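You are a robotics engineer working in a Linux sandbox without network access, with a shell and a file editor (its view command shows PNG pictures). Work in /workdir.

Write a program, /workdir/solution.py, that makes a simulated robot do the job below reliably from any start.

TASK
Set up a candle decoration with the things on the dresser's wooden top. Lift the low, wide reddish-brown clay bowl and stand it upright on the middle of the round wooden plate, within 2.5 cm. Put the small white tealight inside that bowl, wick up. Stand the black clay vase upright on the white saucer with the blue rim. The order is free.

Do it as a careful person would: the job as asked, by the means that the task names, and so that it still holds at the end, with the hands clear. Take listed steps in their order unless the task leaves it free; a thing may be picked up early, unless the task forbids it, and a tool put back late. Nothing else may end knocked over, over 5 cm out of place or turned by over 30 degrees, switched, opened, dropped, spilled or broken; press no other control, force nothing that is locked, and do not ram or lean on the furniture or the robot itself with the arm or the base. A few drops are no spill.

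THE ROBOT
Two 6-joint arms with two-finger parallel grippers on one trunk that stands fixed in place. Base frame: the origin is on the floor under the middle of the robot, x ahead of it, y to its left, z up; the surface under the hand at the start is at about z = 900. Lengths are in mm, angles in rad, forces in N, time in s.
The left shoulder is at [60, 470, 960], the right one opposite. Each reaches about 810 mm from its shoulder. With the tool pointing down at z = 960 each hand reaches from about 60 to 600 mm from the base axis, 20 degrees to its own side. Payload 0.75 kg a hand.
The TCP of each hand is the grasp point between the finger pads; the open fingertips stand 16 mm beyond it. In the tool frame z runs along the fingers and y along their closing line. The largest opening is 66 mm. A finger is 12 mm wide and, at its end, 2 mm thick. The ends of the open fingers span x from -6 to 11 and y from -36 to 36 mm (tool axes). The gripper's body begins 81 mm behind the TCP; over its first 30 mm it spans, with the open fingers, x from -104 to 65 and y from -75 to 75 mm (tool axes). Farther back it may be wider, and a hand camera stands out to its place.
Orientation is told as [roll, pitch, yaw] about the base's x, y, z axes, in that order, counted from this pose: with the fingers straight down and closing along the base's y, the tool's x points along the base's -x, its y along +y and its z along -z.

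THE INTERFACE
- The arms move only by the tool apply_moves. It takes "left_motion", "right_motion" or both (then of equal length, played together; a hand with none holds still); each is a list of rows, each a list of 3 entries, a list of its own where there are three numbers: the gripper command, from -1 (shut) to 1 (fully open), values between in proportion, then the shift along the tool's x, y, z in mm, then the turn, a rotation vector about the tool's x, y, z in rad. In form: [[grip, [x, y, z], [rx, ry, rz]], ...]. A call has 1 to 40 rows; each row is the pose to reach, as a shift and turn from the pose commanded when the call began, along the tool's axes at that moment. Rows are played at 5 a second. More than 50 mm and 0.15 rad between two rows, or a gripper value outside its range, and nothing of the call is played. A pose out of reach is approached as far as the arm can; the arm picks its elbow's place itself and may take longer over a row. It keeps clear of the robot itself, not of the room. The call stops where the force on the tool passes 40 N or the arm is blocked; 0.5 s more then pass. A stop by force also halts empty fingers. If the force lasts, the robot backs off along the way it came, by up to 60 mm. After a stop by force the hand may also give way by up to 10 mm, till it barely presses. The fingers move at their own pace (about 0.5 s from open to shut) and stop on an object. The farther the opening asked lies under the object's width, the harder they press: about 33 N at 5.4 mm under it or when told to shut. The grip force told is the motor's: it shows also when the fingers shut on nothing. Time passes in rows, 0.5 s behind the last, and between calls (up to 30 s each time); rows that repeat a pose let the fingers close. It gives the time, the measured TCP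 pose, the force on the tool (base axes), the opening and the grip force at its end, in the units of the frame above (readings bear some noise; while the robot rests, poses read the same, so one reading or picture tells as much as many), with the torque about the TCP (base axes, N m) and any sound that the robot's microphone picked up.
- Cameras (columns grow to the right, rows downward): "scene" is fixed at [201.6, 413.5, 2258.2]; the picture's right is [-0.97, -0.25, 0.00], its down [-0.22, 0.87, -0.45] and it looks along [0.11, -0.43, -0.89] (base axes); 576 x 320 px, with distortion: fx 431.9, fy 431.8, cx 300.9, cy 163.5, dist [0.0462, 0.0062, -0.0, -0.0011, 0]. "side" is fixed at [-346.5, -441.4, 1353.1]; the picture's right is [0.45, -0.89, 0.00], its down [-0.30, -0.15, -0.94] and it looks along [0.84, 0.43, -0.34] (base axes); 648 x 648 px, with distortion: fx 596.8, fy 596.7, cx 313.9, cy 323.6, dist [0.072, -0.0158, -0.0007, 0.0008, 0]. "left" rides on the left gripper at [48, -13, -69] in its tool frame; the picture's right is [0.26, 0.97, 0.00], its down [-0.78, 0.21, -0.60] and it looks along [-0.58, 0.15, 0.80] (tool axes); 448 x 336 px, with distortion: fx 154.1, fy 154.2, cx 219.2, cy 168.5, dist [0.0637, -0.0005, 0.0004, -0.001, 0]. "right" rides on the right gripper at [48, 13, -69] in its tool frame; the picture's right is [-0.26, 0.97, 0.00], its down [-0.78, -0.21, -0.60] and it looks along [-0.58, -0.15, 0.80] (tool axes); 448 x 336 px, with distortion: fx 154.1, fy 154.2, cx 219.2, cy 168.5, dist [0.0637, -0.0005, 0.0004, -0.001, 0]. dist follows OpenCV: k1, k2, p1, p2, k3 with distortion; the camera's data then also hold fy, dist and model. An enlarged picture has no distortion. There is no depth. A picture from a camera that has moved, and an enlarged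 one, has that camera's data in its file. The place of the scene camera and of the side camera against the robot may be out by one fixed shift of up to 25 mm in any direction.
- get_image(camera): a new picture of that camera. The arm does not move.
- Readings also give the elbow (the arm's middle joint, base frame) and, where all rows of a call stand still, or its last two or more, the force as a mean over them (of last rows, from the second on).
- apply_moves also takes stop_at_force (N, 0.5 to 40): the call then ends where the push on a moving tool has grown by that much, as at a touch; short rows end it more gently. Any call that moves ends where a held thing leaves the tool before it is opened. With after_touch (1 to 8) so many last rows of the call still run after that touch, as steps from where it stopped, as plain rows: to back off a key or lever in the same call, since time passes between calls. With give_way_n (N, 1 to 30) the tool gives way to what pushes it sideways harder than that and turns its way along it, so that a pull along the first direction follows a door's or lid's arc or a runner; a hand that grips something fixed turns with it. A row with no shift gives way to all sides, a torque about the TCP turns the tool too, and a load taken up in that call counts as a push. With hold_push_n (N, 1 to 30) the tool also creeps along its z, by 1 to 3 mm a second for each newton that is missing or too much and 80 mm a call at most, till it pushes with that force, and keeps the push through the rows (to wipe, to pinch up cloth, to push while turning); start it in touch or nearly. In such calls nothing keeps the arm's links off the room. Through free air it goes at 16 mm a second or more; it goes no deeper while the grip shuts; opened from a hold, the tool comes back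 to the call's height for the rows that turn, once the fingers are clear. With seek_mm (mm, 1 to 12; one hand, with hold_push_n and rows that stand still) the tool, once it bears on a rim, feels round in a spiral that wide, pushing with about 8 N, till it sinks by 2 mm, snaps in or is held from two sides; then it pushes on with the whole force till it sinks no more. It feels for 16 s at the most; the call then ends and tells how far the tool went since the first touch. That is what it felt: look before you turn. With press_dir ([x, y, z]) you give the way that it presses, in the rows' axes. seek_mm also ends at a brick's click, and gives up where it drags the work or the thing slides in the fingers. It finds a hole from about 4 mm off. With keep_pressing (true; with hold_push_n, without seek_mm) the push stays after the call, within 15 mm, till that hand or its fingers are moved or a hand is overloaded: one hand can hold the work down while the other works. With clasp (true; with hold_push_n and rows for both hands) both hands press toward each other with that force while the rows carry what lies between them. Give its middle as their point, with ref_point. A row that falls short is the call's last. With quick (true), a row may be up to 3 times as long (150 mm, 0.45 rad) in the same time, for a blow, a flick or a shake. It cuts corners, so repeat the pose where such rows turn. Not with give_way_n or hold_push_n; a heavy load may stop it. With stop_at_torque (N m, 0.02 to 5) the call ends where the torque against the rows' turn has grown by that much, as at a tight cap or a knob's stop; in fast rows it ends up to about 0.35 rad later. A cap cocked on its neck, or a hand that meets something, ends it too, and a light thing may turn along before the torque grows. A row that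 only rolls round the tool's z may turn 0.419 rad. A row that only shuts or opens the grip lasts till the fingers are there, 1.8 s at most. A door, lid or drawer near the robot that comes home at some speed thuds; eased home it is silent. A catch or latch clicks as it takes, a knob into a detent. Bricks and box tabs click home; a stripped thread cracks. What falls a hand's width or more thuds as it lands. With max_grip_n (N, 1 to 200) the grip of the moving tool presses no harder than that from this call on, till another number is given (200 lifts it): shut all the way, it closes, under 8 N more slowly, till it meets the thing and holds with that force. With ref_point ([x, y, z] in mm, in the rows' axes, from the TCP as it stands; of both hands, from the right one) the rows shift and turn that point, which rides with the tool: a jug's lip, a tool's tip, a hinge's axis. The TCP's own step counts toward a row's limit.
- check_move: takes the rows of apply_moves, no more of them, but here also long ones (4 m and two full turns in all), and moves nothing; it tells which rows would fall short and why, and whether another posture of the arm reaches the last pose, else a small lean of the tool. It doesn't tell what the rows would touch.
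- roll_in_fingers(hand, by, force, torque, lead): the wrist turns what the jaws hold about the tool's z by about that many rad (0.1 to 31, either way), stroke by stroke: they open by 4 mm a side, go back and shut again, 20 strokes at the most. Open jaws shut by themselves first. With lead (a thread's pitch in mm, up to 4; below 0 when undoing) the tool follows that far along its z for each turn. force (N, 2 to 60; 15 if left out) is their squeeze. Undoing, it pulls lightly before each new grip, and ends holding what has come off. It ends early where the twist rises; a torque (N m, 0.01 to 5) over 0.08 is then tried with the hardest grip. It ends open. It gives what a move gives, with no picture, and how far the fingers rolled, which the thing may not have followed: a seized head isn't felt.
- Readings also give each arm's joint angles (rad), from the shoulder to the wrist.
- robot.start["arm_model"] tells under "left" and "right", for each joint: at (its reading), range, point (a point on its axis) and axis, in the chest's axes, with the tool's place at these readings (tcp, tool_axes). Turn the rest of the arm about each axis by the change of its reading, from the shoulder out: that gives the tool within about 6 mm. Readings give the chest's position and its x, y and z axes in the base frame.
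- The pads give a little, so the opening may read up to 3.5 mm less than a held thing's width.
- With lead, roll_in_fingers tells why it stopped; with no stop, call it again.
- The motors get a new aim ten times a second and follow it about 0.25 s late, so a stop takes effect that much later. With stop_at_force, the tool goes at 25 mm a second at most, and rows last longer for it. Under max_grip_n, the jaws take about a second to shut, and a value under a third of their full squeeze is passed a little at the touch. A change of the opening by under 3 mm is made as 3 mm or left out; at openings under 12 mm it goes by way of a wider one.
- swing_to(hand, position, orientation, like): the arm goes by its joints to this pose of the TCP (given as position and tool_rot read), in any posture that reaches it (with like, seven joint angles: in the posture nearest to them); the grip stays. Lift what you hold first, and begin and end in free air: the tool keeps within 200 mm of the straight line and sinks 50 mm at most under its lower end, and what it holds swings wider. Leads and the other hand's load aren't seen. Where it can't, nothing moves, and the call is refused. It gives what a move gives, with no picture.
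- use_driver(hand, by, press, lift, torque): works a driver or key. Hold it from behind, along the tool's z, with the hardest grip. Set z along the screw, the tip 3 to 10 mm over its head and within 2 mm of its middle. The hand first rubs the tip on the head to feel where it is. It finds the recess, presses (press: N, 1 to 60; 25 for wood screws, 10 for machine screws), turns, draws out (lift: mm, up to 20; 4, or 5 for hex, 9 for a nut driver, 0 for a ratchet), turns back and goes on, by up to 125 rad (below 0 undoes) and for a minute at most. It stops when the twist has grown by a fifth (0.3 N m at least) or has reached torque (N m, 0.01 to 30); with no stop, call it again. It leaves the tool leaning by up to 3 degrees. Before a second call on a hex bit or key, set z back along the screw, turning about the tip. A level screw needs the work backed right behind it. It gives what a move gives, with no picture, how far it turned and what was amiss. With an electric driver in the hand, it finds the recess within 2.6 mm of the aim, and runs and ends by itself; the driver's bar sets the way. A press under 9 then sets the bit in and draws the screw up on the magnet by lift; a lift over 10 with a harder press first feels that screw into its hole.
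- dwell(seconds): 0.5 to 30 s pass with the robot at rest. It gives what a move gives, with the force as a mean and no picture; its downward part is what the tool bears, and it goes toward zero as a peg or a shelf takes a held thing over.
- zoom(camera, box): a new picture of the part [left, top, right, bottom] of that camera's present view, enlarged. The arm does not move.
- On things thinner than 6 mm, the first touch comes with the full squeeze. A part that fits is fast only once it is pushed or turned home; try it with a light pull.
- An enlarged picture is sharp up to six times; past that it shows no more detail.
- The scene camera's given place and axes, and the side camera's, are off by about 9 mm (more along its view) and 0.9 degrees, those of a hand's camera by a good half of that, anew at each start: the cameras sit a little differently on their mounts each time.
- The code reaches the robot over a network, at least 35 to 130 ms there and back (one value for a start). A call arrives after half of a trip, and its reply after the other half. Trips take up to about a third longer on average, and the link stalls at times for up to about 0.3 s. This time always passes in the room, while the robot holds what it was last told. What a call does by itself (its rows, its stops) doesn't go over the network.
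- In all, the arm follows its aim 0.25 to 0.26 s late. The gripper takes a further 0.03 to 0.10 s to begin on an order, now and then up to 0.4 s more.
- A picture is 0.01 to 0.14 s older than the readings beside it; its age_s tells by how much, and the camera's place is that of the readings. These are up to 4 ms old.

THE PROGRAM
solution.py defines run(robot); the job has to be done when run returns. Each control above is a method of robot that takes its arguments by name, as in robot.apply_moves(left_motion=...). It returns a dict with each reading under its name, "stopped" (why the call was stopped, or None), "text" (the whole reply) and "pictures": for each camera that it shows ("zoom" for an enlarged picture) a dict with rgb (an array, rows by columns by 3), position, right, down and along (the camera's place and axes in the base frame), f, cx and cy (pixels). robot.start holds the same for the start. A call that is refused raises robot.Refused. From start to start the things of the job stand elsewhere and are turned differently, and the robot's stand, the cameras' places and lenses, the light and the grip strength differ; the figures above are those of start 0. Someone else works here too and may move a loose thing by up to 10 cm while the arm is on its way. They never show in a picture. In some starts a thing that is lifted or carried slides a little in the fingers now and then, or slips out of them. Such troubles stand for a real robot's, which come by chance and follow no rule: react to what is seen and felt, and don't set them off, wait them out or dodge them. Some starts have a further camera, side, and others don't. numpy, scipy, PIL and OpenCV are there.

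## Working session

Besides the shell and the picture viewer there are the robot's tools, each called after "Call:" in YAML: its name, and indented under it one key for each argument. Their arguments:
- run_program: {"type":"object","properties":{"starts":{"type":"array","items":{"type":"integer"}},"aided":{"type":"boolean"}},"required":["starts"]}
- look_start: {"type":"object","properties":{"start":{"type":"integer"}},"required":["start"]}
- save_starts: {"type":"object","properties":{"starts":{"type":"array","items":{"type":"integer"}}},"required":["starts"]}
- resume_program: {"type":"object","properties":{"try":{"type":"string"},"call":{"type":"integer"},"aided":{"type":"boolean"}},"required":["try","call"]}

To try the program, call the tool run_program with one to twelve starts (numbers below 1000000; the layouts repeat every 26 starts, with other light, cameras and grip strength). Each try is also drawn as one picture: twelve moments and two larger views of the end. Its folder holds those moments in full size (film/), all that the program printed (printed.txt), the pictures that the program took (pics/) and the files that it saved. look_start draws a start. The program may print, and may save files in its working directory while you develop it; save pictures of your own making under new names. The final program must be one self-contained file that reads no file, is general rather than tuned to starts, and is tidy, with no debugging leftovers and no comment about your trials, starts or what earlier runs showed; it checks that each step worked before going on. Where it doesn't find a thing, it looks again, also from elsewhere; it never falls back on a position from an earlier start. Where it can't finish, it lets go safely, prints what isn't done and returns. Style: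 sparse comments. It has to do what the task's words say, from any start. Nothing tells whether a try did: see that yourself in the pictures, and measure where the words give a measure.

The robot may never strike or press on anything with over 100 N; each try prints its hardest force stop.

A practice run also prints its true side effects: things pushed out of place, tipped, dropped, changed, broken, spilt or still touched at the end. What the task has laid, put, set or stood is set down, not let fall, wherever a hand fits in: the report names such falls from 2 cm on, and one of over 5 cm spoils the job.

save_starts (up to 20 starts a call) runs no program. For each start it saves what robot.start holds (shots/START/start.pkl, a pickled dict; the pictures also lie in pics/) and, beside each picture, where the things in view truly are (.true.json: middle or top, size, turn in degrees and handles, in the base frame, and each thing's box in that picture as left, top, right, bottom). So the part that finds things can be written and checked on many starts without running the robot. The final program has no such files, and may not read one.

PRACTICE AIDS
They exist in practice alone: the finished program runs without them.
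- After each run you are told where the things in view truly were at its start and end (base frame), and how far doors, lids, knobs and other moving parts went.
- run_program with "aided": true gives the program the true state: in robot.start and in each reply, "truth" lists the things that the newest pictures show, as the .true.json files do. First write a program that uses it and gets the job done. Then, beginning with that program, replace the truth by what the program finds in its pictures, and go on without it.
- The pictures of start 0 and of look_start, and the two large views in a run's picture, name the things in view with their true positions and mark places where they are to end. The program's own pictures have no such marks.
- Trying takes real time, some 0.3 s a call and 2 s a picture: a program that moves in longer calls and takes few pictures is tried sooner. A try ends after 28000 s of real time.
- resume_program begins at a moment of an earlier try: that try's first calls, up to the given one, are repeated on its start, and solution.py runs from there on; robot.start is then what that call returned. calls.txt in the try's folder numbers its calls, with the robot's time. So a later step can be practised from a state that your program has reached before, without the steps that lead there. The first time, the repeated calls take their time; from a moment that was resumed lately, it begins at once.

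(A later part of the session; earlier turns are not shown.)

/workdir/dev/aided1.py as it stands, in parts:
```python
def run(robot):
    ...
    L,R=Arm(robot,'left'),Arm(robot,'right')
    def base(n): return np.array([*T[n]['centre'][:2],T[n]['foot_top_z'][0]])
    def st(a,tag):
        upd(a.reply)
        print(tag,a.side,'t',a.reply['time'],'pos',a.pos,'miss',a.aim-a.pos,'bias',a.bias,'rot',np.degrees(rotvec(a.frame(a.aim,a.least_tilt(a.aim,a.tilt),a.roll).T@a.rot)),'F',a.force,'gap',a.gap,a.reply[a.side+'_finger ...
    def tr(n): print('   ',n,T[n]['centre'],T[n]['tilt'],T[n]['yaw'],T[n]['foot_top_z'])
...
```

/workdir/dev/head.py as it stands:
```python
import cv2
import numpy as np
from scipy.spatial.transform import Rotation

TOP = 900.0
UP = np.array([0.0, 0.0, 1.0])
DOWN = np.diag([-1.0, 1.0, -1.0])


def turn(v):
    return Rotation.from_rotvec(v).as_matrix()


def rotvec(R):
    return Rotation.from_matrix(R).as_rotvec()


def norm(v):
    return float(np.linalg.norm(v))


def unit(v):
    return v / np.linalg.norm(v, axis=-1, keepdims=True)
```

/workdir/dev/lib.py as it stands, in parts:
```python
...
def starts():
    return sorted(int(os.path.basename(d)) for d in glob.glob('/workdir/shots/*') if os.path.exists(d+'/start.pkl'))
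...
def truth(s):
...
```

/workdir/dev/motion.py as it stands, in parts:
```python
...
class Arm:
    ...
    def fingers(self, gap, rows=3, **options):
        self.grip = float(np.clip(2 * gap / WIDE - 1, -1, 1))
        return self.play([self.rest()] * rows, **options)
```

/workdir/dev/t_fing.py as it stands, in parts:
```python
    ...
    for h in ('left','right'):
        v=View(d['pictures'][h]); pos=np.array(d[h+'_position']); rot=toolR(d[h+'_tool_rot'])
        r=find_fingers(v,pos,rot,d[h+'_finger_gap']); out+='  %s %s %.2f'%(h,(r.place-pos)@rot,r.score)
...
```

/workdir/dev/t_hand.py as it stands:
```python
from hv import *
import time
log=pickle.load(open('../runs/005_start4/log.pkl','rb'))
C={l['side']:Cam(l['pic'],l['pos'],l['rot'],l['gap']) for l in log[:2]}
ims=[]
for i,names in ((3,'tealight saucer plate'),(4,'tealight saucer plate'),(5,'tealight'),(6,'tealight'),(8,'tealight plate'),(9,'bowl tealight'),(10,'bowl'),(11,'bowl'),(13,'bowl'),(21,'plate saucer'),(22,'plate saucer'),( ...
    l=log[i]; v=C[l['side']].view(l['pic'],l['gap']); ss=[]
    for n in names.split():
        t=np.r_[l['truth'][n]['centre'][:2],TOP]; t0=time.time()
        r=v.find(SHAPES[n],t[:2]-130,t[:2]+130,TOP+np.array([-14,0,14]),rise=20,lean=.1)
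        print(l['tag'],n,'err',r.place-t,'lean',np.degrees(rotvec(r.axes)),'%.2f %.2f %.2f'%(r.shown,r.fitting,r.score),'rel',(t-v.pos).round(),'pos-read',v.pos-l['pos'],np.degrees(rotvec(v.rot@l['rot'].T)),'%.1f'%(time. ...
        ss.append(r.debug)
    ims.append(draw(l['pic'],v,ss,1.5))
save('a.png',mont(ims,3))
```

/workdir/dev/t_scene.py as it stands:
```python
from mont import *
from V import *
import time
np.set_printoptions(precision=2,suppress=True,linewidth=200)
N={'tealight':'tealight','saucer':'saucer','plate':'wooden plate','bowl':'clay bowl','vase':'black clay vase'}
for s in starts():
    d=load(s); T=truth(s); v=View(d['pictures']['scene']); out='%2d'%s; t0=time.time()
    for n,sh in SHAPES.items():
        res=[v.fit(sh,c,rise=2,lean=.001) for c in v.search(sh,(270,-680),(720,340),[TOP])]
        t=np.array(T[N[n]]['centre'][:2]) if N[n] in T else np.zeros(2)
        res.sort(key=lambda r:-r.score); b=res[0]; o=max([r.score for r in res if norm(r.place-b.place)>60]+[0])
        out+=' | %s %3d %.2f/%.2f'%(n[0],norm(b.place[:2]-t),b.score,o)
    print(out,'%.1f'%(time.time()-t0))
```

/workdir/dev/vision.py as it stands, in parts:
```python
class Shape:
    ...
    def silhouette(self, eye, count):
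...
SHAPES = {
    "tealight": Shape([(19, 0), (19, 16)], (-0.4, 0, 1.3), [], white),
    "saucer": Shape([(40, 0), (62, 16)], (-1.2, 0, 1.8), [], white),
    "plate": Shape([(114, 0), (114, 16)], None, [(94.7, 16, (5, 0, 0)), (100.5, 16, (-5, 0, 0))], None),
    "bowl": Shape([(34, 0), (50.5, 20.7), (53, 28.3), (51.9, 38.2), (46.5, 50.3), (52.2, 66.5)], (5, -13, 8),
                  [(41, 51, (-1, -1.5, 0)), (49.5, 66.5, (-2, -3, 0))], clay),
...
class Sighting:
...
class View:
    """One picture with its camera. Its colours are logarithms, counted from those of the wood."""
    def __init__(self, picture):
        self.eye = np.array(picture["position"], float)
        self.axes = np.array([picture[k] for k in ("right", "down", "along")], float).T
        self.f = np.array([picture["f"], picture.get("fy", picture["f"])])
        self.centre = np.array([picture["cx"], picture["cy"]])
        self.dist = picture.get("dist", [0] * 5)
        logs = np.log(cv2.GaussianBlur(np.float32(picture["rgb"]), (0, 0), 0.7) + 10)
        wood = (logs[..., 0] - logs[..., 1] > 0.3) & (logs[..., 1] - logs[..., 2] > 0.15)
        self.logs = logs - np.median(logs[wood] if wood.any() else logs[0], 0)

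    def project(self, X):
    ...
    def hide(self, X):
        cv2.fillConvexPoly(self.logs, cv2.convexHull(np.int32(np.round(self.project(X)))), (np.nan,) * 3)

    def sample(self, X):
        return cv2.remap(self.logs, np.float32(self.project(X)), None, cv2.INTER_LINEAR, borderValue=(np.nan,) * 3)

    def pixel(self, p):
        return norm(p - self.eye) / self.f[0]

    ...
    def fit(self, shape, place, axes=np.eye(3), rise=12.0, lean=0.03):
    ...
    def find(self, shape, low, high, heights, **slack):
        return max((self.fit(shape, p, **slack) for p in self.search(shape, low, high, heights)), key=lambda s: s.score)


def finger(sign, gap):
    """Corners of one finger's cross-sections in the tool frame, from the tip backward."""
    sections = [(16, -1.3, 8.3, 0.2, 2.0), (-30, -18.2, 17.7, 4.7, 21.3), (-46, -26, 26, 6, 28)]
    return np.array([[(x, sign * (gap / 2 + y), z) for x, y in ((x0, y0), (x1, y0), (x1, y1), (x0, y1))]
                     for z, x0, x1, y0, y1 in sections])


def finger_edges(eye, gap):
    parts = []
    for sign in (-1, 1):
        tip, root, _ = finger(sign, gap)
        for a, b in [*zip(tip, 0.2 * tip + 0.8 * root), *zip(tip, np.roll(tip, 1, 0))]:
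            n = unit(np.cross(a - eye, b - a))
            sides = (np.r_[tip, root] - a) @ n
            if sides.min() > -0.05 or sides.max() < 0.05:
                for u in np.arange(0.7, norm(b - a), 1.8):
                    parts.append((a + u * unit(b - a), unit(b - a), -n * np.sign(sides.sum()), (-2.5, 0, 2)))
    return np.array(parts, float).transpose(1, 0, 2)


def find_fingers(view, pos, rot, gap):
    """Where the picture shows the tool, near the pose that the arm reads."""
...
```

View /workdir/view/a.png

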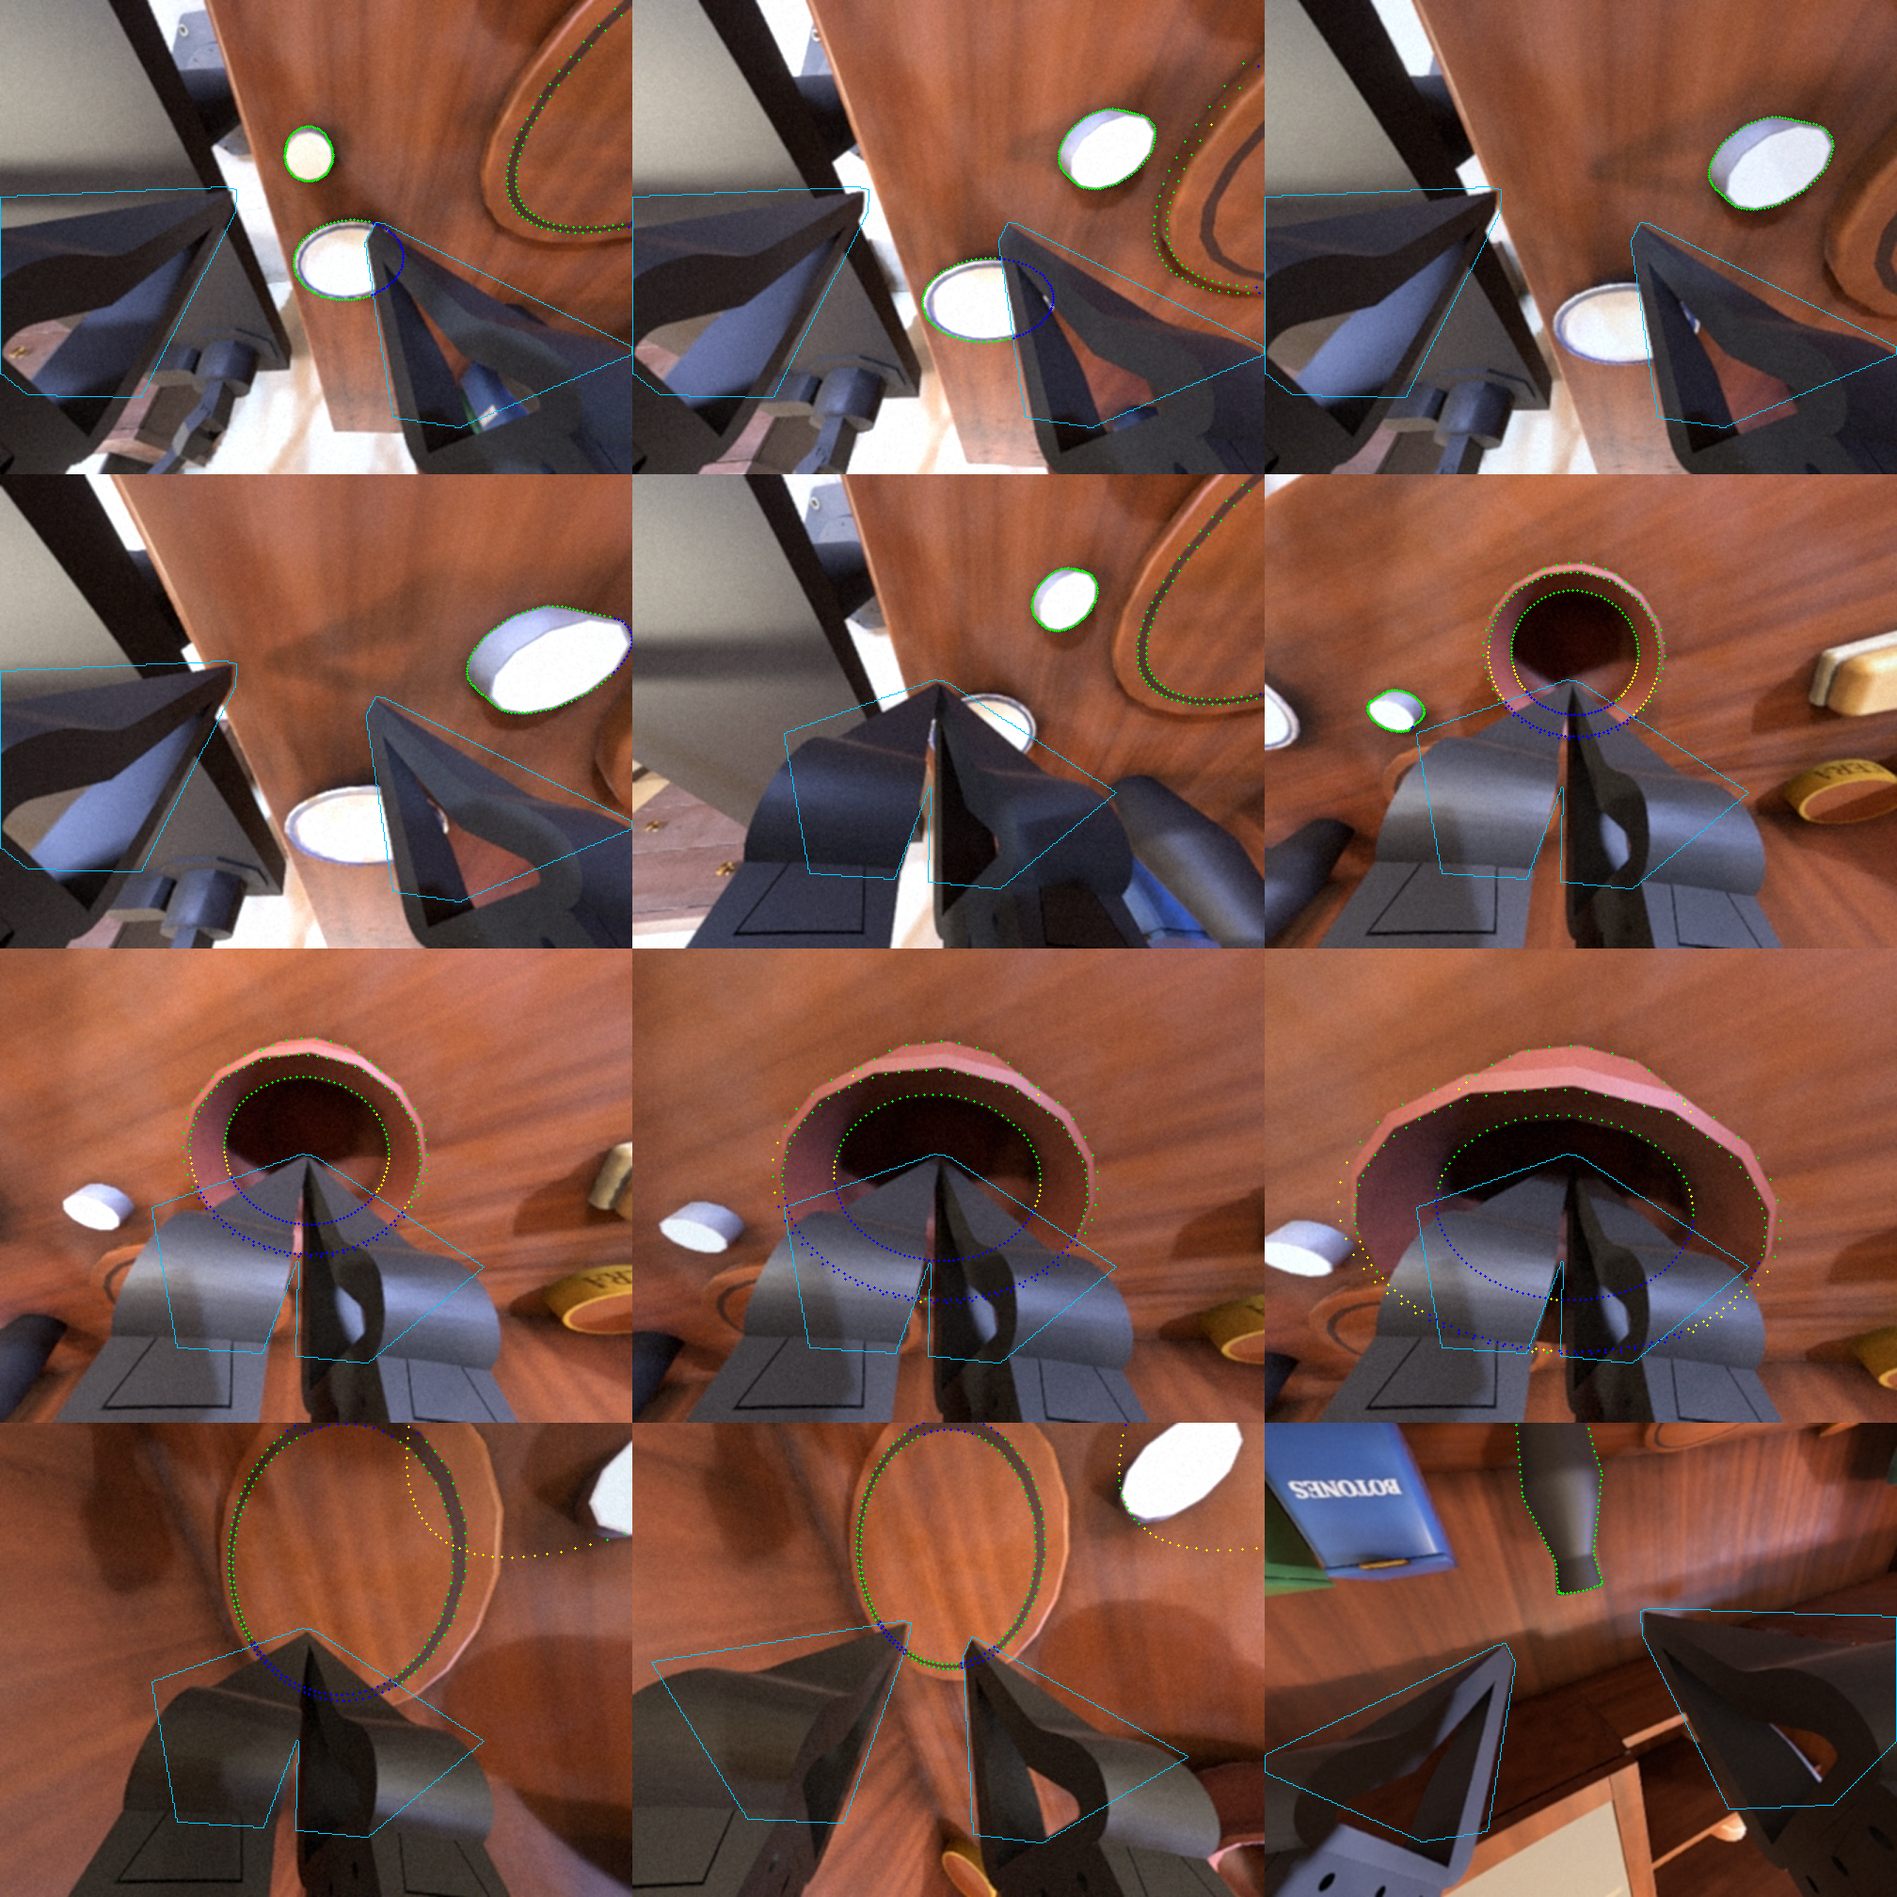

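```bash
cd /workdir/dev
python - <<'E'
from lib import *
N={'t':'tealight','b':'clay bowl','p':'wooden plate','s':'saucer','v':'black clay vase'}
for s in range(26):
    if s==18: continue
    T=truth(s); 
    if s+26 in starts(): T={**truth(s+26),**T}
    P={k:np.array(T[n]['centre'][:2]) for k,n in N.items()}
    d=lambda k,y:np.linalg.norm(P[k]-[60,y])
    print('%2d'%s,' '.join('%s(%3d,%4d) L%3d R%3d'%(k,*P[k],d(k,470),d(k,-470)) for k in 'tbp'),'| s(%3d,%4d) R%3d v(%3d,%4d) R%3d'%(*P['s'],d('s',-470),*P['v'],d('v',-470)),'tb %3d pv %3d'%(np.linalg.norm(P['t']-P['b']),np.linalg.norm(P['p']-P['v'])))
E
```

```text
 0 t(350,-194) L724 R400 b(473,  75) L571 R683 p(618,-179) L855 R629 | s(385,-305) R364 v(515,-454) R455 tb 295 pv 293
 1 t(357, 160) L429 R696 b(458, 158) L505 R743 p(567, -50) L726 R658 | s(357,-195) R404 v(557,-310) R522 tb 101 pv 260
 2 t(453, 171) L493 R751 b(558, 220) L557 R850 p(618,   0) L729 R729 | s(384, -37) R540 v(608,-260) R586 tb 115 pv 260
 3 t(428,  68) L545 R651 b(547, 120) L599 R765 p(649, -89) L812 R701 | s(410,-131) R487 v(521,-318) R485 tb 129 pv 262
 4 t(321,   7) L531 R543 b(408, 204) L438 R758 p(570,   0) L693 R693 | s(348,-124) R450 v(560,-260) R542 tb 215 pv 260
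 5 t(378,-140) L687 R458 b(468, 111) L543 R709 p(582,-150) L810 R612 | s(347,-280) R344 v(482,-511) R423 tb 266 pv 374
 6 t(308,  54) L484 R579 b(444,  78) L548 R669 p(510,-157) L771 R548 | s(370,-307) R350 v(463,-444) R403 tb 138 pv 290
 7 t(356, 128) L452 R667 b(463, 164) L506 R751 p(572, -50) L729 R662 | s(365, -83) R492 v(562,-310) R526 tb 112 pv 260
 8 t(313,   1) L532 R534 b(495,  65) L594 R689 p(598,-157) L826 R622 | s(370,-293) R356 v(456,-425) R398 tb 192 pv 303
 9 t(382,-241) L780 R395 b(325,  73) L477 R604 p(553,-187) L821 R568 | s(333,-398) R282 v(475,-392) R422 tb 319 pv 219
10 t(394,-182) L732 R441 b(504,  82) L589 R708 p(560,-156) L801 R590 | s(420,-306) R395 v(516,-486) R456 tb 286 pv 332
11 t(317,-136) L658 R421 b(325, 108) L448 R635 p(579, -92) L764 R642 | s(366,-390) R316 v(493,-479) R433 tb 244 pv 396
12 t(325, 117) L441 R644 b(470, 198) L492 R783 p(596, -27) L730 R695 | s(351,-250) R364 v(493,-267) R478 tb 166 pv 261
13 t(297, 109) L431 R625 b(461, 102) L544 R698 p(510, -93) L720 R587 | s(367,-293) R354 v(495,-340) R454 tb 164 pv 247
14 t(291, -72) L589 R460 b(466, 148) L518 R739 p(510, -84) L713 R592 | s(370,-234) R389 v(477,-385) R425 tb 281 pv 302
15 t(412, -34) L614 R560 b(372, 145) L450 R689 p(625,  61) L697 R775 | s(421,-259) R418 v(530,-432) R471 tb 183 pv 502
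16 t(355,-220) L750 R386 b(353,  76) L491 R619 p(510,-222) L825 R513 | s(370,-372) R325 v(467,-545) R413 tb 296 pv 325
17 t(378,  92) L493 R645 b(541, 196) L553 R821 p(630, -38) L763 R715 | s(377,-167) R438 v(539,-424) R481 tb 193 pv 396
19 t(297,  -7) L532 R520 b(423,  55) L551 R638 p(588,-195) L849 R595 | s(359,-193) R407 v(472,-468) R412 tb 140 pv 296
20 t(359, 138) L446 R677 b(457, 146) L512 R732 p(580, -79) L756 R650 | s(331,-117) R445 v(560,-310) R524 tb  98 pv 231
21 t(361,  89) L485 R634 b(476, 174) L510 R766 p(560, -93) L752 R626 | s(420,-243) R425 v(529,-430) R470 tb 143 pv 338
22 t(352,  83) L484 R625 b(477, 169) L514 R763 p(557, -50) L719 R650 | s(404,-259) R403 v(547,-310) R512 tb 151 pv 260
23 t(300, -70) L590 R466 b(421, 141) L488 R709 p(574,-110) L774 R627 | s(315,-195) R375 v(485,-376) R435 tb 243 pv 280
24 t(397, -25) L598 R558 b(484, 164) L522 R762 p(560, -50) L721 R652 | s(340,-162) R416 v(550,-310) R515 tb 208 pv 260
25 t(318, -34) L566 R506 b(456, 145) L512 R731 p(563, -50) L723 R655 | s(423,-200) R452 v(553,-310) R518 tb 226 pv 260
```

```bash
cd /workdir/dev; python - <<'E'
s=open('vision.py').read()
s=s.replace("(-46, -26, 26, 6, 28)]","(-46, -26, 24, 6, 27), (-64, -26, 24, 0, 30)]").replace("tip, root, _ = finger(sign, gap)","tip, root = finger(sign, gap)[:2]")
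s=s.replace('''    def sample(self, X):''','''    def hide_thing(self, shape, seen):
        X, _, N = shape.silhouette((self.eye - seen.place) @ seen.axes, 60)
        self.hide(seen.place + (X + N) @ seen.axes.T)

    def sample(self, X):''')
s=s.replace('''        self.logs = logs - np.median''','''        self.size = np.array(logs.shape[1::-1])
        self.logs = logs - np.median''')
s=s.replace('''    def pixel(self, p):''','''    def box(self, X):
        """The part of the picture to enlarge so as to show the points X."""
        uv = np.clip(self.project(X), 0, self.size)
        half = self.size * np.clip((np.ptp(uv, axis=0) / self.size).max(), 0.2, 1) / 2
        middle = np.clip((uv.min(0) + uv.max(0)) / 2, half, self.size - half)
        return [int(round(v)) for v in np.r_[middle - half, middle + half]]

    def pixel(self, p):''')
open('vision.py','w').write(s)
E
cat > motion.py <<'E'


class Setback(Exception):
    """A step has to be given up and begun anew."""


class Arm:
    """One arm. Its poses are the place between the fingertips, a tilt away from the shoulder, and a roll."""

    TIPS = np.array([3.5, 0.0, 16.0])
    STRETCH, WIDE = 596.0, 66.0

    def __init__(self, robot, side):
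        self.robot, self.side = robot, side
        self.outward = 1 if side == "left" else -1
        model = robot.start["arm_model"][side]
        chain = np.array([model["point"][i] for i in (1, 3, 5)] + [model["tcp"]])
        self.shoulder = chain[0] + robot.start["chest position"]
        self.upper, self.fore, hand = np.linalg.norm(np.diff(chain, axis=0), axis=1)
        self.hand = self.TIPS + hand * UP
        self.learnt = np.zeros((3, 6))
        self.grip = 1.0
        self.parked = False
        self.read(robot.start)
        self.start_from(self.tips, self.rot)
        self.view = View(robot.start["pictures"][side])
        self.mount = (self.view.eye - self.tcp) @ self.rot, self.rot.T @ self.view.axes
        self.mount_score = 0.0

    def read(self, reply):
        self.tcp = np.array(reply[f"{self.side}_position"], float)
        self.rot = Rotation.from_euler("xyz", reply[f"{self.side}_tool_rot"]).as_matrix() @ DOWN
        self.tips = self.tcp + self.rot @ self.TIPS
        self.gap = float(reply[f"{self.side}_finger_gap"])

    def start_from(self, p, R):
        self.q = self.joints(p, R)
        self.commanded = p - R @ self.TIPS, R
        self.aim, self.tilt = p, float(np.arcsin(R[:, 2] @ self.heading(p)))
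        M = self.frame(p, self.tilt, 0).T @ R
        self.roll = float(np.arctan2(M[1, 0], M[0, 0]))

    def distance(self, p):
        return norm((p - self.shoulder)[:2])

    def heading(self, p):
        return unit((p[:3] - self.shoulder) * [1, 1, 0])

    def toward(self, p, distance, z):
        return np.r_[(self.shoulder + distance * self.heading(p))[:2], z]

    def frame(self, p, tilt, roll):
        h = self.heading(p)
        return Rotation.from_euler("ZYZ", [np.arctan2(h[1], h[0]), np.pi - tilt, roll]).as_matrix()

    def least_tilt(self, p, tilt=0.0):
        a = np.arange(tilt, max(tilt, 1.1) + 0.004, 0.004)
        wrist = np.hypot(self.distance(p) - self.hand[2] * np.sin(a), p[2] + self.hand[2] * np.cos(a) - self.shoulder[2])
        return a[np.maximum(wrist, self.STRETCH).argmin()]

    def joints(self, p, R):
        w = p - R @ self.hand - self.shoulder
        a, b = self.upper, self.fore
        elbow = np.arccos(np.clip((w @ w - a * a - b * b) / (2 * a * b), -1, 0.99))
        lift = np.arctan2(norm(w[:2]), w[2]) - np.arctan2(b * np.sin(elbow), a + b * np.cos(elbow))
        waist = np.arctan2(w[1], w[0])
        wrist = Rotation.from_euler("ZY", [waist, lift + elbow]).as_matrix().T @ R
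        return np.r_[waist, lift, elbow, Rotation.from_matrix(wrist).as_euler("ZYZ")]

    def pose(self, q):
        upper, fore = Rotation.from_euler("ZY", [[q[0], q[1]], [q[0], q[1] + q[2]]]).as_matrix()
        R = fore @ Rotation.from_euler("ZYZ", q[3:]).as_matrix()
        return self.shoulder + self.upper * upper[:, 2] + self.fore * fore[:, 2] + R @ self.hand, R

    def lead(self, p, way):
        """How far each joint's command must lie ahead of it to overcome friction, by the way (-1, 0, 1) it turns."""
        rising = -max(0.012, 0.135e-3 * (self.distance(p) - 180))
        back = self.learnt[0] + [-0.001, rising, -0.018, 0, 0, 0]
        ahead = self.learnt[2] + [0.001, 0, 0.003, 0, 0, 0]
        return (back + ahead + way * (ahead - back)) / 2

    def play(self, rows):
        """Plays rows of (grip, joint commands)."""
        poses = [self.commanded]
        grips = []
        for grip, q in rows:
            (p0, R0), (p, R) = poses[-1], self.pose(q)
            shift, spin = p - R @ self.TIPS - p0, rotvec(R0.T @ R)
            n = int(max(norm(shift) / 48, norm(spin) / 0.145)) + 1
            poses += [(p0 + shift * k / n, R0 @ turn(spin * k / n)) for k in range(1, n + 1)]
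            grips += [float(grip)] * n
        self.parked = False
        for i in range(0, len(grips), 40):
            (p0, R0), *part = poses[i:i + 41]
            motion = [[g, ((p - p0) @ R0).tolist(), rotvec(R0.T @ R).tolist()] for g, (p, R) in zip(grips[i:], part)]
            reply = self.robot.apply_moves(**{f"{self.side}_motion": motion})
            self.read(reply)
            if reply["stopped"] or "short" in reply["text"]:
                self.start_from(self.tips, self.rot)
                raise Setback(f"the {self.side} arm was stopped: {reply['stopped'] or 'out of reach'}")
            self.commanded = part[-1]

    def go(self, p, tilt=None, roll=None, pace=32.0, free=True):
        """Moves in a straight line, at pace mm a row at most. After a free move, what it misses is learnt."""
        a = np.r_[self.aim, self.tilt, self.roll]
        b = np.r_[p, self.tilt if tilt is None else tilt, self.roll if roll is None else roll]
        swing = norm([norm(self.heading(a) - self.heading(b)), *(b - a)[3:]])
        n = int(1.4 * max(norm((b - a)[:3]), swing / 0.004) / pace) + 1
        last, way, rows = self.q, np.zeros(6), []
        for u in np.sin(np.pi / 2 * np.arange(1, n + 1) / n) ** 2:
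            s = a + u * (b - a)
            q = self.joints(s[:3], self.frame(s[:3], self.least_tilt(s[:3], s[3]), s[4]))
            turning = abs(q - last) > 0.0015
            way, last = np.where(turning, np.sign(q - last), way), np.where(turning, q, last)
            rows.append((self.grip, q + self.lead(s[:3], way)))
        self.aim, self.tilt, self.roll = b[:3], b[3], b[4]
        self.play(rows)
        J = np.array([self.pose(q + 1e-4 * e)[0] - self.pose(q)[0] for e in np.eye(6)[:3]]).T / 1e-4
        missed = np.r_[np.linalg.solve(J.T @ J + 100 * np.eye(3), J.T @ (self.aim - self.tips)), 0, 0, 0]
        self.q = q - missed
        if free:
            self.learnt[np.int32(way) + 1, range(6)] += 0.8 * missed
            self.learnt = np.clip(self.learnt, -0.03, 0.03)

    def reach(self, p, tilt=None, roll=None, pace=20.0, within=2.0):
        for _ in range(3):
            self.go(p, tilt, roll, pace)
            if norm(self.aim - self.tips) < within:
                break

    def fingers(self, gap, rows=2):
        before, self.grip = 2 * self.gap / self.WIDE - 1, float(np.clip(2 * gap / self.WIDE - 1, -1, 1))
        q = self.q + self.lead(self.tips, 0)
        self.play([(np.clip(g, -1, 1), q) for g in np.r_[np.linspace(before, self.grip, rows + 1)[1:], self.grip]])

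    def draw_back(self):
        if self.distance(self.aim) > READY + 1 or self.aim[2] < HIGH - 1:
            self.go(self.toward(self.aim, min(READY, self.distance(self.aim)), HIGH))

    def park(self):
        if self.parked:
            return
        self.draw_back()
        p = np.r_[self.shoulder[:2] + [130, 0], HIGH]
        self.go(p, 0, 0)
        tcp = p - DOWN @ self.TIPS
        self.read(self.robot.swing_to(hand=self.side, position=tcp.tolist(), orientation=[0, 0, 0]))
        self.start_from(p, DOWN)
        if self.grip < 1:
            self.fingers(self.WIDE)
        self.parked = True

    def place_camera(self, view):
        view.eye, view.axes = self.tcp + self.rot @ self.mount[0], self.rot @ self.mount[1]
        return view

    def look(self, around=None):
        """A picture of the hand's camera, enlarged to the points around, with the fingers blanked out."""
        if around is None:
            reply = self.robot.get_image(camera=self.side)
        else:
            reply = self.robot.zoom(camera=self.side, box=self.place_camera(self.view).box(around))
        self.read(reply)
        view = self.place_camera(View(reply["pictures"][self.side if around is None else "zoom"]))
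        if around is None and self.gap > 60 and self.mount_score < 0.9:
            self.calibrate(view)
        for sign in (-1, 1):
            corners = finger(sign, self.gap)
            corners += np.sign(corners - corners.mean(1, keepdims=True)) + 0.5 * UP
            view.hide(self.tcp + corners.reshape(-1, 3) @ self.rot.T)
        return view

    def calibrate(self, view):
        """Takes the camera's place on the hand from where it sees the fingers."""
        seen = find_fingers(view, self.tcp, self.rot, self.gap)
        if seen.score > max(self.mount_score + 0.02, 0.6):
            self.mount = (view.eye - seen.place) @ self.rot, self.mount[1]
            self.mount_score = seen.score
            self.place_camera(view)

    def body(self, p, tilt, roll, gap):
        """Points on the fingers, the gripper, its cameras and the forearm at a pose."""
        R = self.frame(p, self.least_tilt(p, tilt), roll)
        fingers = np.r_[finger(1, gap), finger(-1, gap)]
        blocks = [np.mgrid[-30:31:30, -80:81:20, -111:-80:30], np.mgrid[-104:66:13, -25:26:25, -111:-80:30],
                  np.mgrid[45:66:20, -25:26:25, -80:-59:20], np.mgrid[-35:36:35, -35:36:35, -230:-120:25]]
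        points = np.concatenate([fingers.reshape(-1, 3), (fingers[0::4] + fingers[1::4]).reshape(-1, 3) / 2]
                                + [block.reshape(3, -1).T for block in blocks])
        q = self.joints(p, R)
        fore = turn(q[0] * UP) @ [np.sin(q[1] + q[2]), 0, np.cos(q[1] + q[2])]
        return np.r_[p + (points - self.TIPS) @ R.T, p - R @ self.hand - np.outer(range(0, 300, 25), fore) - 35 * UP]
E
cat > job.py <<'E'


GOALS = {"tealight": "bowl", "bowl": "plate", "vase": "saucer"}
FLOORS = {"bowl": 5.0, "plate": 16.0, "saucer": 7.0}
SURE = {"tealight": 0.75, "saucer": 0.5, "plate": 0.4, "bowl": 0.33, "vase": 0.45}
AREA = (270, -680), (720, 340)

# How each thing is held: the tips' offset along the heading and their height, the least tilt, the opening
# on the way in, the openings that show a hold, and how far from the shoulder it may be taken and put down.
Hold = namedtuple("Hold", "ahead height tilt opening widths take put")
HOLDS = {
    "tealight": Hold(0, 9, 0.0, 60, (30, 42), 665, 620),
    "bowl": Hold(-44, 53, 0.63, 36, (-1, 16), 755, 752),
    "vase": Hold(7, 143, 0.87, 66, (36, 60), 700, 700),
}


def apart(p, q):
    return norm((p - q)[:2])


def cuboid(p, half, height):
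    return p + np.mgrid[-1:2:2, -1:2:2, 0:2].reshape(3, -1).T * [half, half, height]


class Job:
    def __init__(self, robot):
        self.robot = robot
        self.arms = [Arm(robot, "left"), Arm(robot, "right")]
        self.places, self.done = {}, set()

    def other(self, arm):
        return self.arms[arm is self.arms[0]]

    def nearest(self, p):
        return min(self.arms, key=lambda arm: arm.distance(p))

    def note(self, name, seen):
        self.places[name] = np.r_[seen.place[:2], TOP]
        return seen

    def survey(self):
        """Finds the things whose place is unknown: from above, and failing that with the hands' cameras."""
        def scan(view, heights, **slack):
            for name in SHAPES.keys() - self.places.keys():
                seen = view.find(SHAPES[name], *AREA, heights, **slack)
                if seen.score > SURE[name]:
                    self.note(name, seen)
            return len(self.places) == len(SHAPES)

        for arm in self.arms:
            arm.park()
            if arm.mount_score < 0.9:
                arm.look()
        corners = np.array([(x, y, TOP) for x in (290, 700) for y in (-600, 300)])
        box = View(self.robot.start["pictures"]["scene"]).box(corners)
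        self.scene = View(self.robot.zoom(camera="scene", box=box)["pictures"]["zoom"])
        if scan(self.scene, [TOP], rise=6, lean=0.005):
            return
        for side, y, distance in ((1, -400, 200), (0, 100, 330), (1, -100, 380), (0, -50, 450), (1, -520, 230)):
            arm, spot = self.arms[side], np.array([520.0, y, TOP])
            self.other(arm).park()
            arm.draw_back()
            arm.go(arm.toward(spot, READY, HIGH), 0.6, 0)
            arm.go(arm.toward(spot, distance, HIGH))
            if scan(arm.look(), TOP + np.array([-18, 0, 18]), rise=20, lean=0.06):
                return
        raise Setback("can't find the " + ", ".join(SHAPES.keys() - self.places.keys()))

    def spot(self, view, name, near, span):
        """Looks for a thing around a place, and forgets where it was if it isn't there."""
        seen = view.find(SHAPES[name], near[:2] - span, near[:2] + span, near[2] + np.array([-14, 0, 14]), rise=20, lean=0.06)
        if seen.score < SURE[name]:
            self.places.pop(name, None)
            raise Setback(f"the {name} is not where it was")
        return self.note(name, seen)

    def follow(self, view, name, seen):
        """Fits a thing anew that should be about where it was seen."""
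        again = view.fit(SHAPES[name], seen.place, seen.axes, rise=20)
        return self.note(name, again) if again.score > max(SURE[name], 0.8 * seen.score) else self.spot(view, name, seen.place, 130)

    def room(self, points, ignore):
        """The least distance from points to the other things."""
        least = 200.0
        for name, place in self.places.items():
            if name not in ignore:
                shape, (x, y, z) = SHAPES[name], (points - place).T
                lift = FLOORS[GOALS[name]] if name in self.done else 0
                least = min(least, np.maximum(np.hypot(x, y) - np.interp(z - lift, *shape.profile.T[::-1]), z - lift - shape.height).min())
        return least

    def free_spot(self, name, cost):
        """A bare place on the top to put a thing for a while."""
        radius = SHAPES[name].radius
        around = np.mgrid[-3:4, -3:4, 0:1].reshape(3, -1).T * (radius + 20) / 3

        def merit(p):
            r, g, b = self.scene.sample(p + around[None])[0].T
            bare = np.mean((abs(r - b) < 0.35) & (abs(g) < 0.7))
            return min(self.room(p[None] + 10 * UP, [name]) - radius, 60) + 60 * bare - cost(p)

        return max((np.array([x, y, TOP]) for x in np.arange(345 + radius, 500, 10) for y in range(-200, 201, 10)), key=merit)

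    def grasp_pose(self, arm, name, seen):
        hold = HOLDS[name]
        p = seen.place + seen.axes @ (hold.ahead * arm.heading(seen.place) + hold.height * UP)
        return p, arm.least_tilt(p, hold.tilt)

    def choose_roll(self, arm, name, targets):
        """The roll that keeps the hand clear of the other things, and its wide camera box toward the middle."""
        poses = [self.grasp_pose(arm, name, Sighting(p, np.eye(3), 1, 1)) for p in targets]
        if name == "bowl":
            rolls = {-arm.outward * np.pi / 2: 0, arm.outward * np.pi / 2: 15}
        else:
            most = min(np.pi / 2, 0.06 / (poses[0][1] + 0.01)) if name == "tealight" else 0
            rolls = {roll: 4 * abs(roll) for roll in np.linspace(-most, most, 13)}
        ignore = [name] + [thing for thing in self.done if GOALS[thing] == name] + ["plate"] * (name == "bowl")
        room = lambda roll: min(self.room(arm.body(p, tilt, roll, HOLDS[name].opening), ignore) for p, tilt in poses)
        return max(rolls, key=lambda roll: min(room(roll), 25) - rolls[roll])

    def take(self, arm, name, targets):
        """Comes up to a thing by sight, grips and lifts it. Gives how it is seen in the hand."""
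        hold = HOLDS[name]
        seen = Sighting(self.places[name], np.eye(3), 1, 1)
        roll = self.choose_roll(arm, name, [seen.place] + targets)
        p, tilt = self.grasp_pose(arm, name, seen)
        hover = p - 110 * arm.frame(p, tilt, roll)[:, 2]
        self.other(arm).park()
        arm.draw_back()
        arm.go(arm.toward(p, min(READY, arm.distance(hover)), HIGH), tilt, roll)
        arm.go(hover)
        seen = self.spot(arm.look(), name, seen.place, 130)
        stands = [45, 0]
        for _ in range(8):
            if arm.distance(seen.place) > hold.take + 12:
                arm.go(arm.tips - 40 * arm.rot[:, 2] + 30 * UP)
                raise Setback(f"the {name} is too far for the {arm.side} arm")
            p, tilt = self.grasp_pose(arm, name, seen)
            if not stands:
                if norm(p - arm.tips) < 3:
                    break
                stands = [0]
            if stands[0]:
                roll = self.choose_roll(arm, name, [self.places[name]] + targets)
                if abs(arm.gap - hold.opening) > 3:
                    arm.fingers(hold.opening)
            along = arm.frame(p, tilt, roll)[:, 2]
            if norm(np.cross(p - arm.tips, along)) > 15 or abs(roll - arm.roll) > 0.3:
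                if (p - arm.tips) @ along < 90:
                    arm.go(arm.tips - 50 * arm.rot[:, 2] + 40 * UP)
                arm.go(p - 110 * along, tilt, roll)
                stands = [45, 0]
            else:
                arm.reach(p - stands.pop(0) * along, tilt, roll)
            seen = self.follow(arm.look(), name, seen)
        else:
            raise Setback(f"can't get the fingers round the {name}")
        arm.fingers(0, rows=6)
        if not hold.widths[0] < arm.gap < hold.widths[1]:
            raise Setback(f"the fingers missed the {name}")
        offset, rest = seen.place - arm.tips, arm.tips[2]
        arm.go(arm.tips + 36 * UP, pace=10)
        seen = arm.look().fit(SHAPES[name], arm.tips + offset, seen.axes, rise=20, lean=0.15)
        if seen.score < 0.6 * SURE[name] or norm(seen.place - arm.tips - offset) > 22:
            raise Setback(f"the {name} didn't come up with the hand")
        return seen, rest

    def set_down(self, arm, drop):
        """Lowers the hand by about drop, till the held thing bears."""
        lowest = arm.tips[2] - drop - 5
        if drop > 7:
            arm.go(arm.aim * [1, 1, 0] + (arm.tips[2] - drop + 5) * UP, pace=8)
        while arm.aim[2] > lowest and arm.tips[2] - arm.aim[2] < 2.5:
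            arm.go(arm.aim - 3 * UP, free=False)

    def let_go(self, arm, name):
        arm.fingers(HOLDS[name].opening, rows=5)
        arm.go(arm.tips - 60 * arm.rot[:, 2], pace=14)

    def carry(self, arm, name, seen, target):
        """Carries the held thing to above a place, round what stands in between."""
        foot = (seen.place - arm.tips) @ arm.frame(arm.tips, 0, 0)
        end = np.r_[(target - arm.frame(target, 0, 0) @ foot)[:2], arm.aim[2]]
        if name != "tealight":
            def room(via):
                path = np.r_[np.linspace(arm.aim, via, 12), np.linspace(via, end, 12)] + seen.place - arm.tips
                return self.room(path + 15 * UP, ["tealight", "plate", "saucer", name]) - SHAPES[name].radius

            middle = (arm.aim + end) / 2
            via = max((middle - pull * arm.heading(middle) for pull in (0, 40, 80, 120)), key=lambda via: min(room(via), 20))
            if apart(via, middle):
                arm.go(via, pace=18)
        arm.go(end, pace=18)

    def put_aside(self, arm, name, target):
        seen, rest = self.take(arm, name, [target] * (name != "tealight"))
        lowered = FLOORS[GOALS[name]] if self.on_goal(name) else 0
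        self.done.discard(name)
        if name == "tealight":
            arm.go(np.r_[arm.aim[:2], TOP + 105], pace=18)
            seen.place[2] = TOP + 95
        self.carry(arm, name, seen, target)
        arm.go(np.r_[arm.aim[:2], rest + 25], roll=arm.roll * (name != "tealight"), pace=18)
        self.set_down(arm, arm.tips[2] - rest + lowered)
        self.let_go(arm, name)
        self.spot(arm.look(), name, target, 130)

    def on_goal(self, name):
        return name != "tealight" and apart(self.places[name], self.places[GOALS[name]]) < SHAPES[GOALS[name]].radius

    def put_in_bowl(self, arm):
        held, _ = self.take(arm, "tealight", [])
        grasp = (held.place - arm.tips) @ arm.rot, arm.rot.T @ held.axes

        def look():
            view = arm.look()
            held = view.fit(SHAPES["tealight"], arm.tips + arm.rot @ grasp[0], arm.rot @ grasp[1], rise=20, lean=0.1)
            if arm.gap < HOLDS["tealight"].widths[0]:
                raise Setback("the tealight slipped")
            view.hide_thing(SHAPES["tealight"], held)
            return view, held

        arm.go(np.r_[arm.aim[:2], TOP + 105], pace=18)
        arm.go(self.places["bowl"] + 105 * UP, 0, 0, pace=20)
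        view, held = look()
        bowl = self.spot(view, "bowl", self.places["bowl"], 130)
        for _ in range(6):
            if arm.distance(bowl.place) > HOLDS["tealight"].put + 15:
                return self.put_back(arm)
            neck = bowl.place + 57 * bowl.axes[:, 2]
            tilt = arm.least_tilt(neck)
            along = arm.frame(neck, tilt, 0)[:, 2]
            aside = norm(np.cross(neck - arm.tips, along))
            if aside < 2.5 and arm.tips[2] < neck[2] + 32:
                break
            if aside > 15:
                arm.go(np.r_[arm.aim[:2], TOP + 105], pace=18)
            arm.reach(neck - (48 if aside > 15 else 26) * along, tilt)
            view, held = look()
            bowl = self.follow(view, "bowl", bowl)
        else:
            raise Setback("can't get the tealight over the bowl")
        depth = min(DEPTH, held.place[2] - arm.tips[2] + 57 - FLOORS["bowl"])
        arm.reach(neck + (depth - 22) * along, pace=10)
        view, held = look()
        neck = self.follow(view, "bowl", bowl).place + 57 * bowl.axes[:, 2]
        arm.go(neck + depth * along, pace=7, free=False)
        held_at = arm.gap
        for _ in range(4):
            arm.fingers(held_at + 6, rows=3)
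            if arm.gap > held_at + 4:
                break
            arm.fingers(0)
            arm.go(arm.aim - 4 * along, free=False)
        arm.go(neck - 30 * along, pace=8)
        arm.fingers(arm.WIDE)
        view = arm.look()
        bowl = self.follow(view, "bowl", bowl)
        self.check_tealight(view, bowl)

    def check_tealight(self, view, bowl):
        floor = bowl.place + FLOORS["bowl"] * UP
        seen = view.find(SHAPES["tealight"], floor[:2] - 22, floor[:2] + 22, [floor[2]], rise=4, lean=0.1)
        if seen.fitting < 0.45:
            self.done.discard("tealight")
            del self.places["tealight"]
            raise Setback("the tealight is not in the bowl")
        self.done.add("tealight")
        self.note("tealight", seen)

    def watch_from(self, arm, p):
        arm.draw_back()
        arm.go(arm.toward(p, READY, HIGH), 0.6, 0)
        arm.go(arm.toward(p, np.clip(arm.distance(p) - 270, 200, 540), HIGH))

    def watch(self, watcher, name, near, span=130):
        """Sees a thing and its goal in one picture. Gives both, and the way from its foot to the goal's middle."""
        goal = GOALS[name]
        place = self.places[goal]
        view = watcher.look(np.r_[cuboid(place, 170, 0), cuboid(near, 70, SHAPES[name].height + 20)])
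        seen = self.spot(view, name, near, 50)
        view.hide_thing(SHAPES[name], seen)
        base = self.spot(view, goal, place, span)
        return seen, base, (base.place - seen.place) @ base.axes + FLOORS[goal] * UP

    def stand(self, arm, name):
        """Stands the bowl or the vase on its goal, with the free hand's camera watching."""
        goal, watcher = GOALS[name], self.other(arm)
        held, _ = self.take(arm, name, [self.places[goal]])
        foot = (held.place - arm.tips) @ arm.rot
        self.carry(arm, name, held, self.places[goal])
        self.watch_from(watcher, self.places[goal])
        for _ in range(5):
            seen, base, way = self.watch(watcher, name, arm.tips + arm.rot @ foot)
            if apart(way, 0) < 4 and way[2] > -22:
                break
            down = min(way[2] + 14, 0) if apart(way, 0) < 25 else 0
            arm.reach(arm.tips + np.r_[way[:2], down], pace=12)
        self.set_down(arm, -way[2])
        self.let_go(arm, name)
        seen, base, way = self.watch(watcher, name, base.place + FLOORS[goal] * UP, 40)
        if apart(way, 0) < 16:
            self.done.add(name)
        if name == "bowl":
            view = arm.look()
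            self.check_tealight(view, self.spot(view, name, self.places[name], 50))

    def bring(self, name):
        """One step toward getting a thing to its goal: all the way, or to where the other arm can take over."""
        hold, place, goal = HOLDS[name], self.places[name], self.places[GOALS[name]]
        excess = lambda arm: max(arm.distance(place) - hold.take, arm.distance(goal) - hold.put)
        arm, giver, taker = min(self.arms, key=excess), self.nearest(place), self.nearest(goal)
        if name == "tealight" and taker.distance(goal) > hold.put:
            self.put_aside(taker, "bowl", self.free_spot("bowl", lambda p: 0.5 * max(taker.distance(p) - 540, 0) + 0.05 * apart(p, goal)))
        elif excess(arm) > 0 and giver is not taker:
            limit = min(hold.take, hold.put) - 50
            self.put_aside(giver, name, self.free_spot(name, lambda p: 0.4 * max(max(a.distance(p) for a in self.arms) - limit, 0) + 0.03 * apart(p, place)))
        elif name == "tealight":
            self.put_in_bowl(arm)
        else:
            self.stand(arm, name)

    def recover(self):
        for arm in self.arms:
            if not arm.parked and arm.aim[2] < HIGH - 5:
                arm.fingers(min(arm.gap + 25, arm.WIDE), rows=4)
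                arm.go(arm.tips - 70 * arm.rot[:, 2], pace=14)

    def work(self):
        for _ in range(12):
            left = [name for name in GOALS if name not in self.done]
            if not left:
                break
            try:
                if len(self.places) < len(SHAPES):
                    self.survey()
                self.bring(left[0])
            except Setback as setback:
                print(setback)
                self.recover()
        for arm in self.arms:
            arm.park()


def run(robot):
    job = Job(robot)
    job.work()
    for name, goal in GOALS.items():
        if name not in job.done:
            print(f"Not done: the {name} is not {'in' if goal == 'bowl' else 'on'} the {goal}.")
E
sed -i 's/^import cv2/from collections import namedtuple\n\nimport cv2/; s/^TOP = 900.0/TOP = 900.0\nREADY, HIGH = 240.0, 1115.0\nDEPTH = 28/' head.py
cat > tail.py <<'E'


import pickle, traceback
np.set_printoptions(precision=1, suppress=True, linewidth=200)
LOG, TRUTH, NOW = [], {}, [0.0]
LONG = {'clay bowl': 'bowl', 'black clay vase': 'vase', 'wooden plate': 'plate', 'tealight': 'tealight', 'saucer': 'saucer'}
OUT = open('trace.txt', 'w')
def trace(*a):
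    print('%6.1f' % NOW[0], *a, file=OUT, flush=True)
def upd(r):
    NOW[0] = r.get('time', NOW[0])
    for t in r.get('truth', []):
        if t['name'] in LONG and 'centre' in t:
            n = LONG[t['name']]; s = (t['centre'], t['tilt'], t['foot_top_z'])
            if TRUTH.get(n) != s: trace('      true', n, *s)
            TRUTH[n] = s
class Proxy:
    def __init__(self, robot):
        self.r, self.start, self.Refused = robot, robot.start, robot.Refused; upd(robot.start)
    def __getattr__(self, k):
        def f(**kw):
            r = getattr(self.r, k)(**kw); upd(r)
            if r.get('stopped') or 'short' in r['text']: trace('TEXT', r['text'])
            if r.get('pictures'):
                LOG.append(dict(tag='%.0f %s' % (NOW[0], kw['camera']), cam=kw['camera'], pic=list(r['pictures'].values())[0], truth=dict(TRUTH), seen=[], reply={a: b for a, b in r.items() if a not in ('pictures', 'truth', 'text')}))
                trace('pic', len(LOG) - 1, k, kw)
            self.last = r
            return r
        return f
def patch(cls, name, after):
    old = getattr(cls, name)
    def new(self, *a, **k):
        r = old(self, *a, **k); after(self, r, *a, **k); return r
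    setattr(cls, name, new)
def _seen(view, r, shape, *a, **k):
    n = [m for m in SHAPES if SHAPES[m] is shape][0]; t = TRUTH.get(n)
    LOG[-1]['seen'].append((n, r.place.copy(), r.axes.copy(), r.score, r.debug)); LOG[-1]['cam_pose'] = view.eye.copy(), view.axes.copy()
    trace('   seen', n, r.place, 'lean', np.degrees(rotvec(r.axes))[:2], 'shown %.2f fit %.2f score %.2f' % (r.shown, r.fitting, r.score), 'err', r.place - np.r_[t[0][:2], t[2][0]] if t else '')
_fit, _find = View.fit, View.find
def _find2(self, *a, **k):
    View.fit = _fit
    try: return _find(self, *a, **k)
    finally: View.fit = _fit2
View.find = _find2
patch(View, 'find', _seen); patch(View, 'fit', _seen); _fit2 = View.fit
patch(Arm, 'go', lambda a, r, *x, **k: trace('go', a.side[0], a.aim, 'tilt %.0f roll %.0f' % (np.degrees(a.least_tilt(a.aim, a.tilt)), np.degrees(a.roll)), 'miss', a.aim - a.tips, 'F', np.round(a.robot.last[a.side + '_contact_force']), 'gap', a.gap, 'learnt', np.round(1e3 * a.learnt[[0, 2], :3]).astype(int).tolist()))
patch(Arm, 'fingers', lambda a, r, g, **k: trace('fingers', a.side[0], round(g, 1), '->', a.gap, a.robot.last[a.side + '_finger_force'], 'miss', a.aim - a.tips))
patch(Arm, 'calibrate', lambda a, r, v: trace('mount', a.side, a.mount[0], round(a.mount_score, 2)))
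def before(cls, name):
    old = getattr(cls, name)
    def new(self, *a, **k):
        trace('##', name, *[getattr(x, 'side', x) for x in a if not isinstance(x, (Sighting, View))]); return old(self, *a, **k)
    setattr(cls, name, new)
for _n in ('survey', 'take', 'put_aside', 'put_in_bowl', 'stand', 'set_down', 'recover'): before(Job, _n)
_init = Setback.__init__
Setback.__init__ = lambda self, *a: (trace('SETBACK', *a), _init(self, *a))[1]
_run = run
def run(robot):
    try: (EXPERIMENT if 'EXPERIMENT' in globals() else _run)(Proxy(robot))
    except Exception: trace(traceback.format_exc()); print(traceback.format_exc()[-600:])
    finally: pickle.dump(LOG, open('log.pkl', 'wb')); print('end', NOW[0])
E
cat > build.sh <<'E'
#!/bin/bash
cd /workdir/dev
cat head.py vision.py motion.py job.py > /workdir/solution.py
for f in "$@"; do cat $f >> /workdir/solution.py; done
python -m py_compile /workdir/solution.py && wc -l /workdir/solution.py
E
chmod +x build.sh; ./build.sh tail.py
```

```text
843 /workdir/solution.py
```

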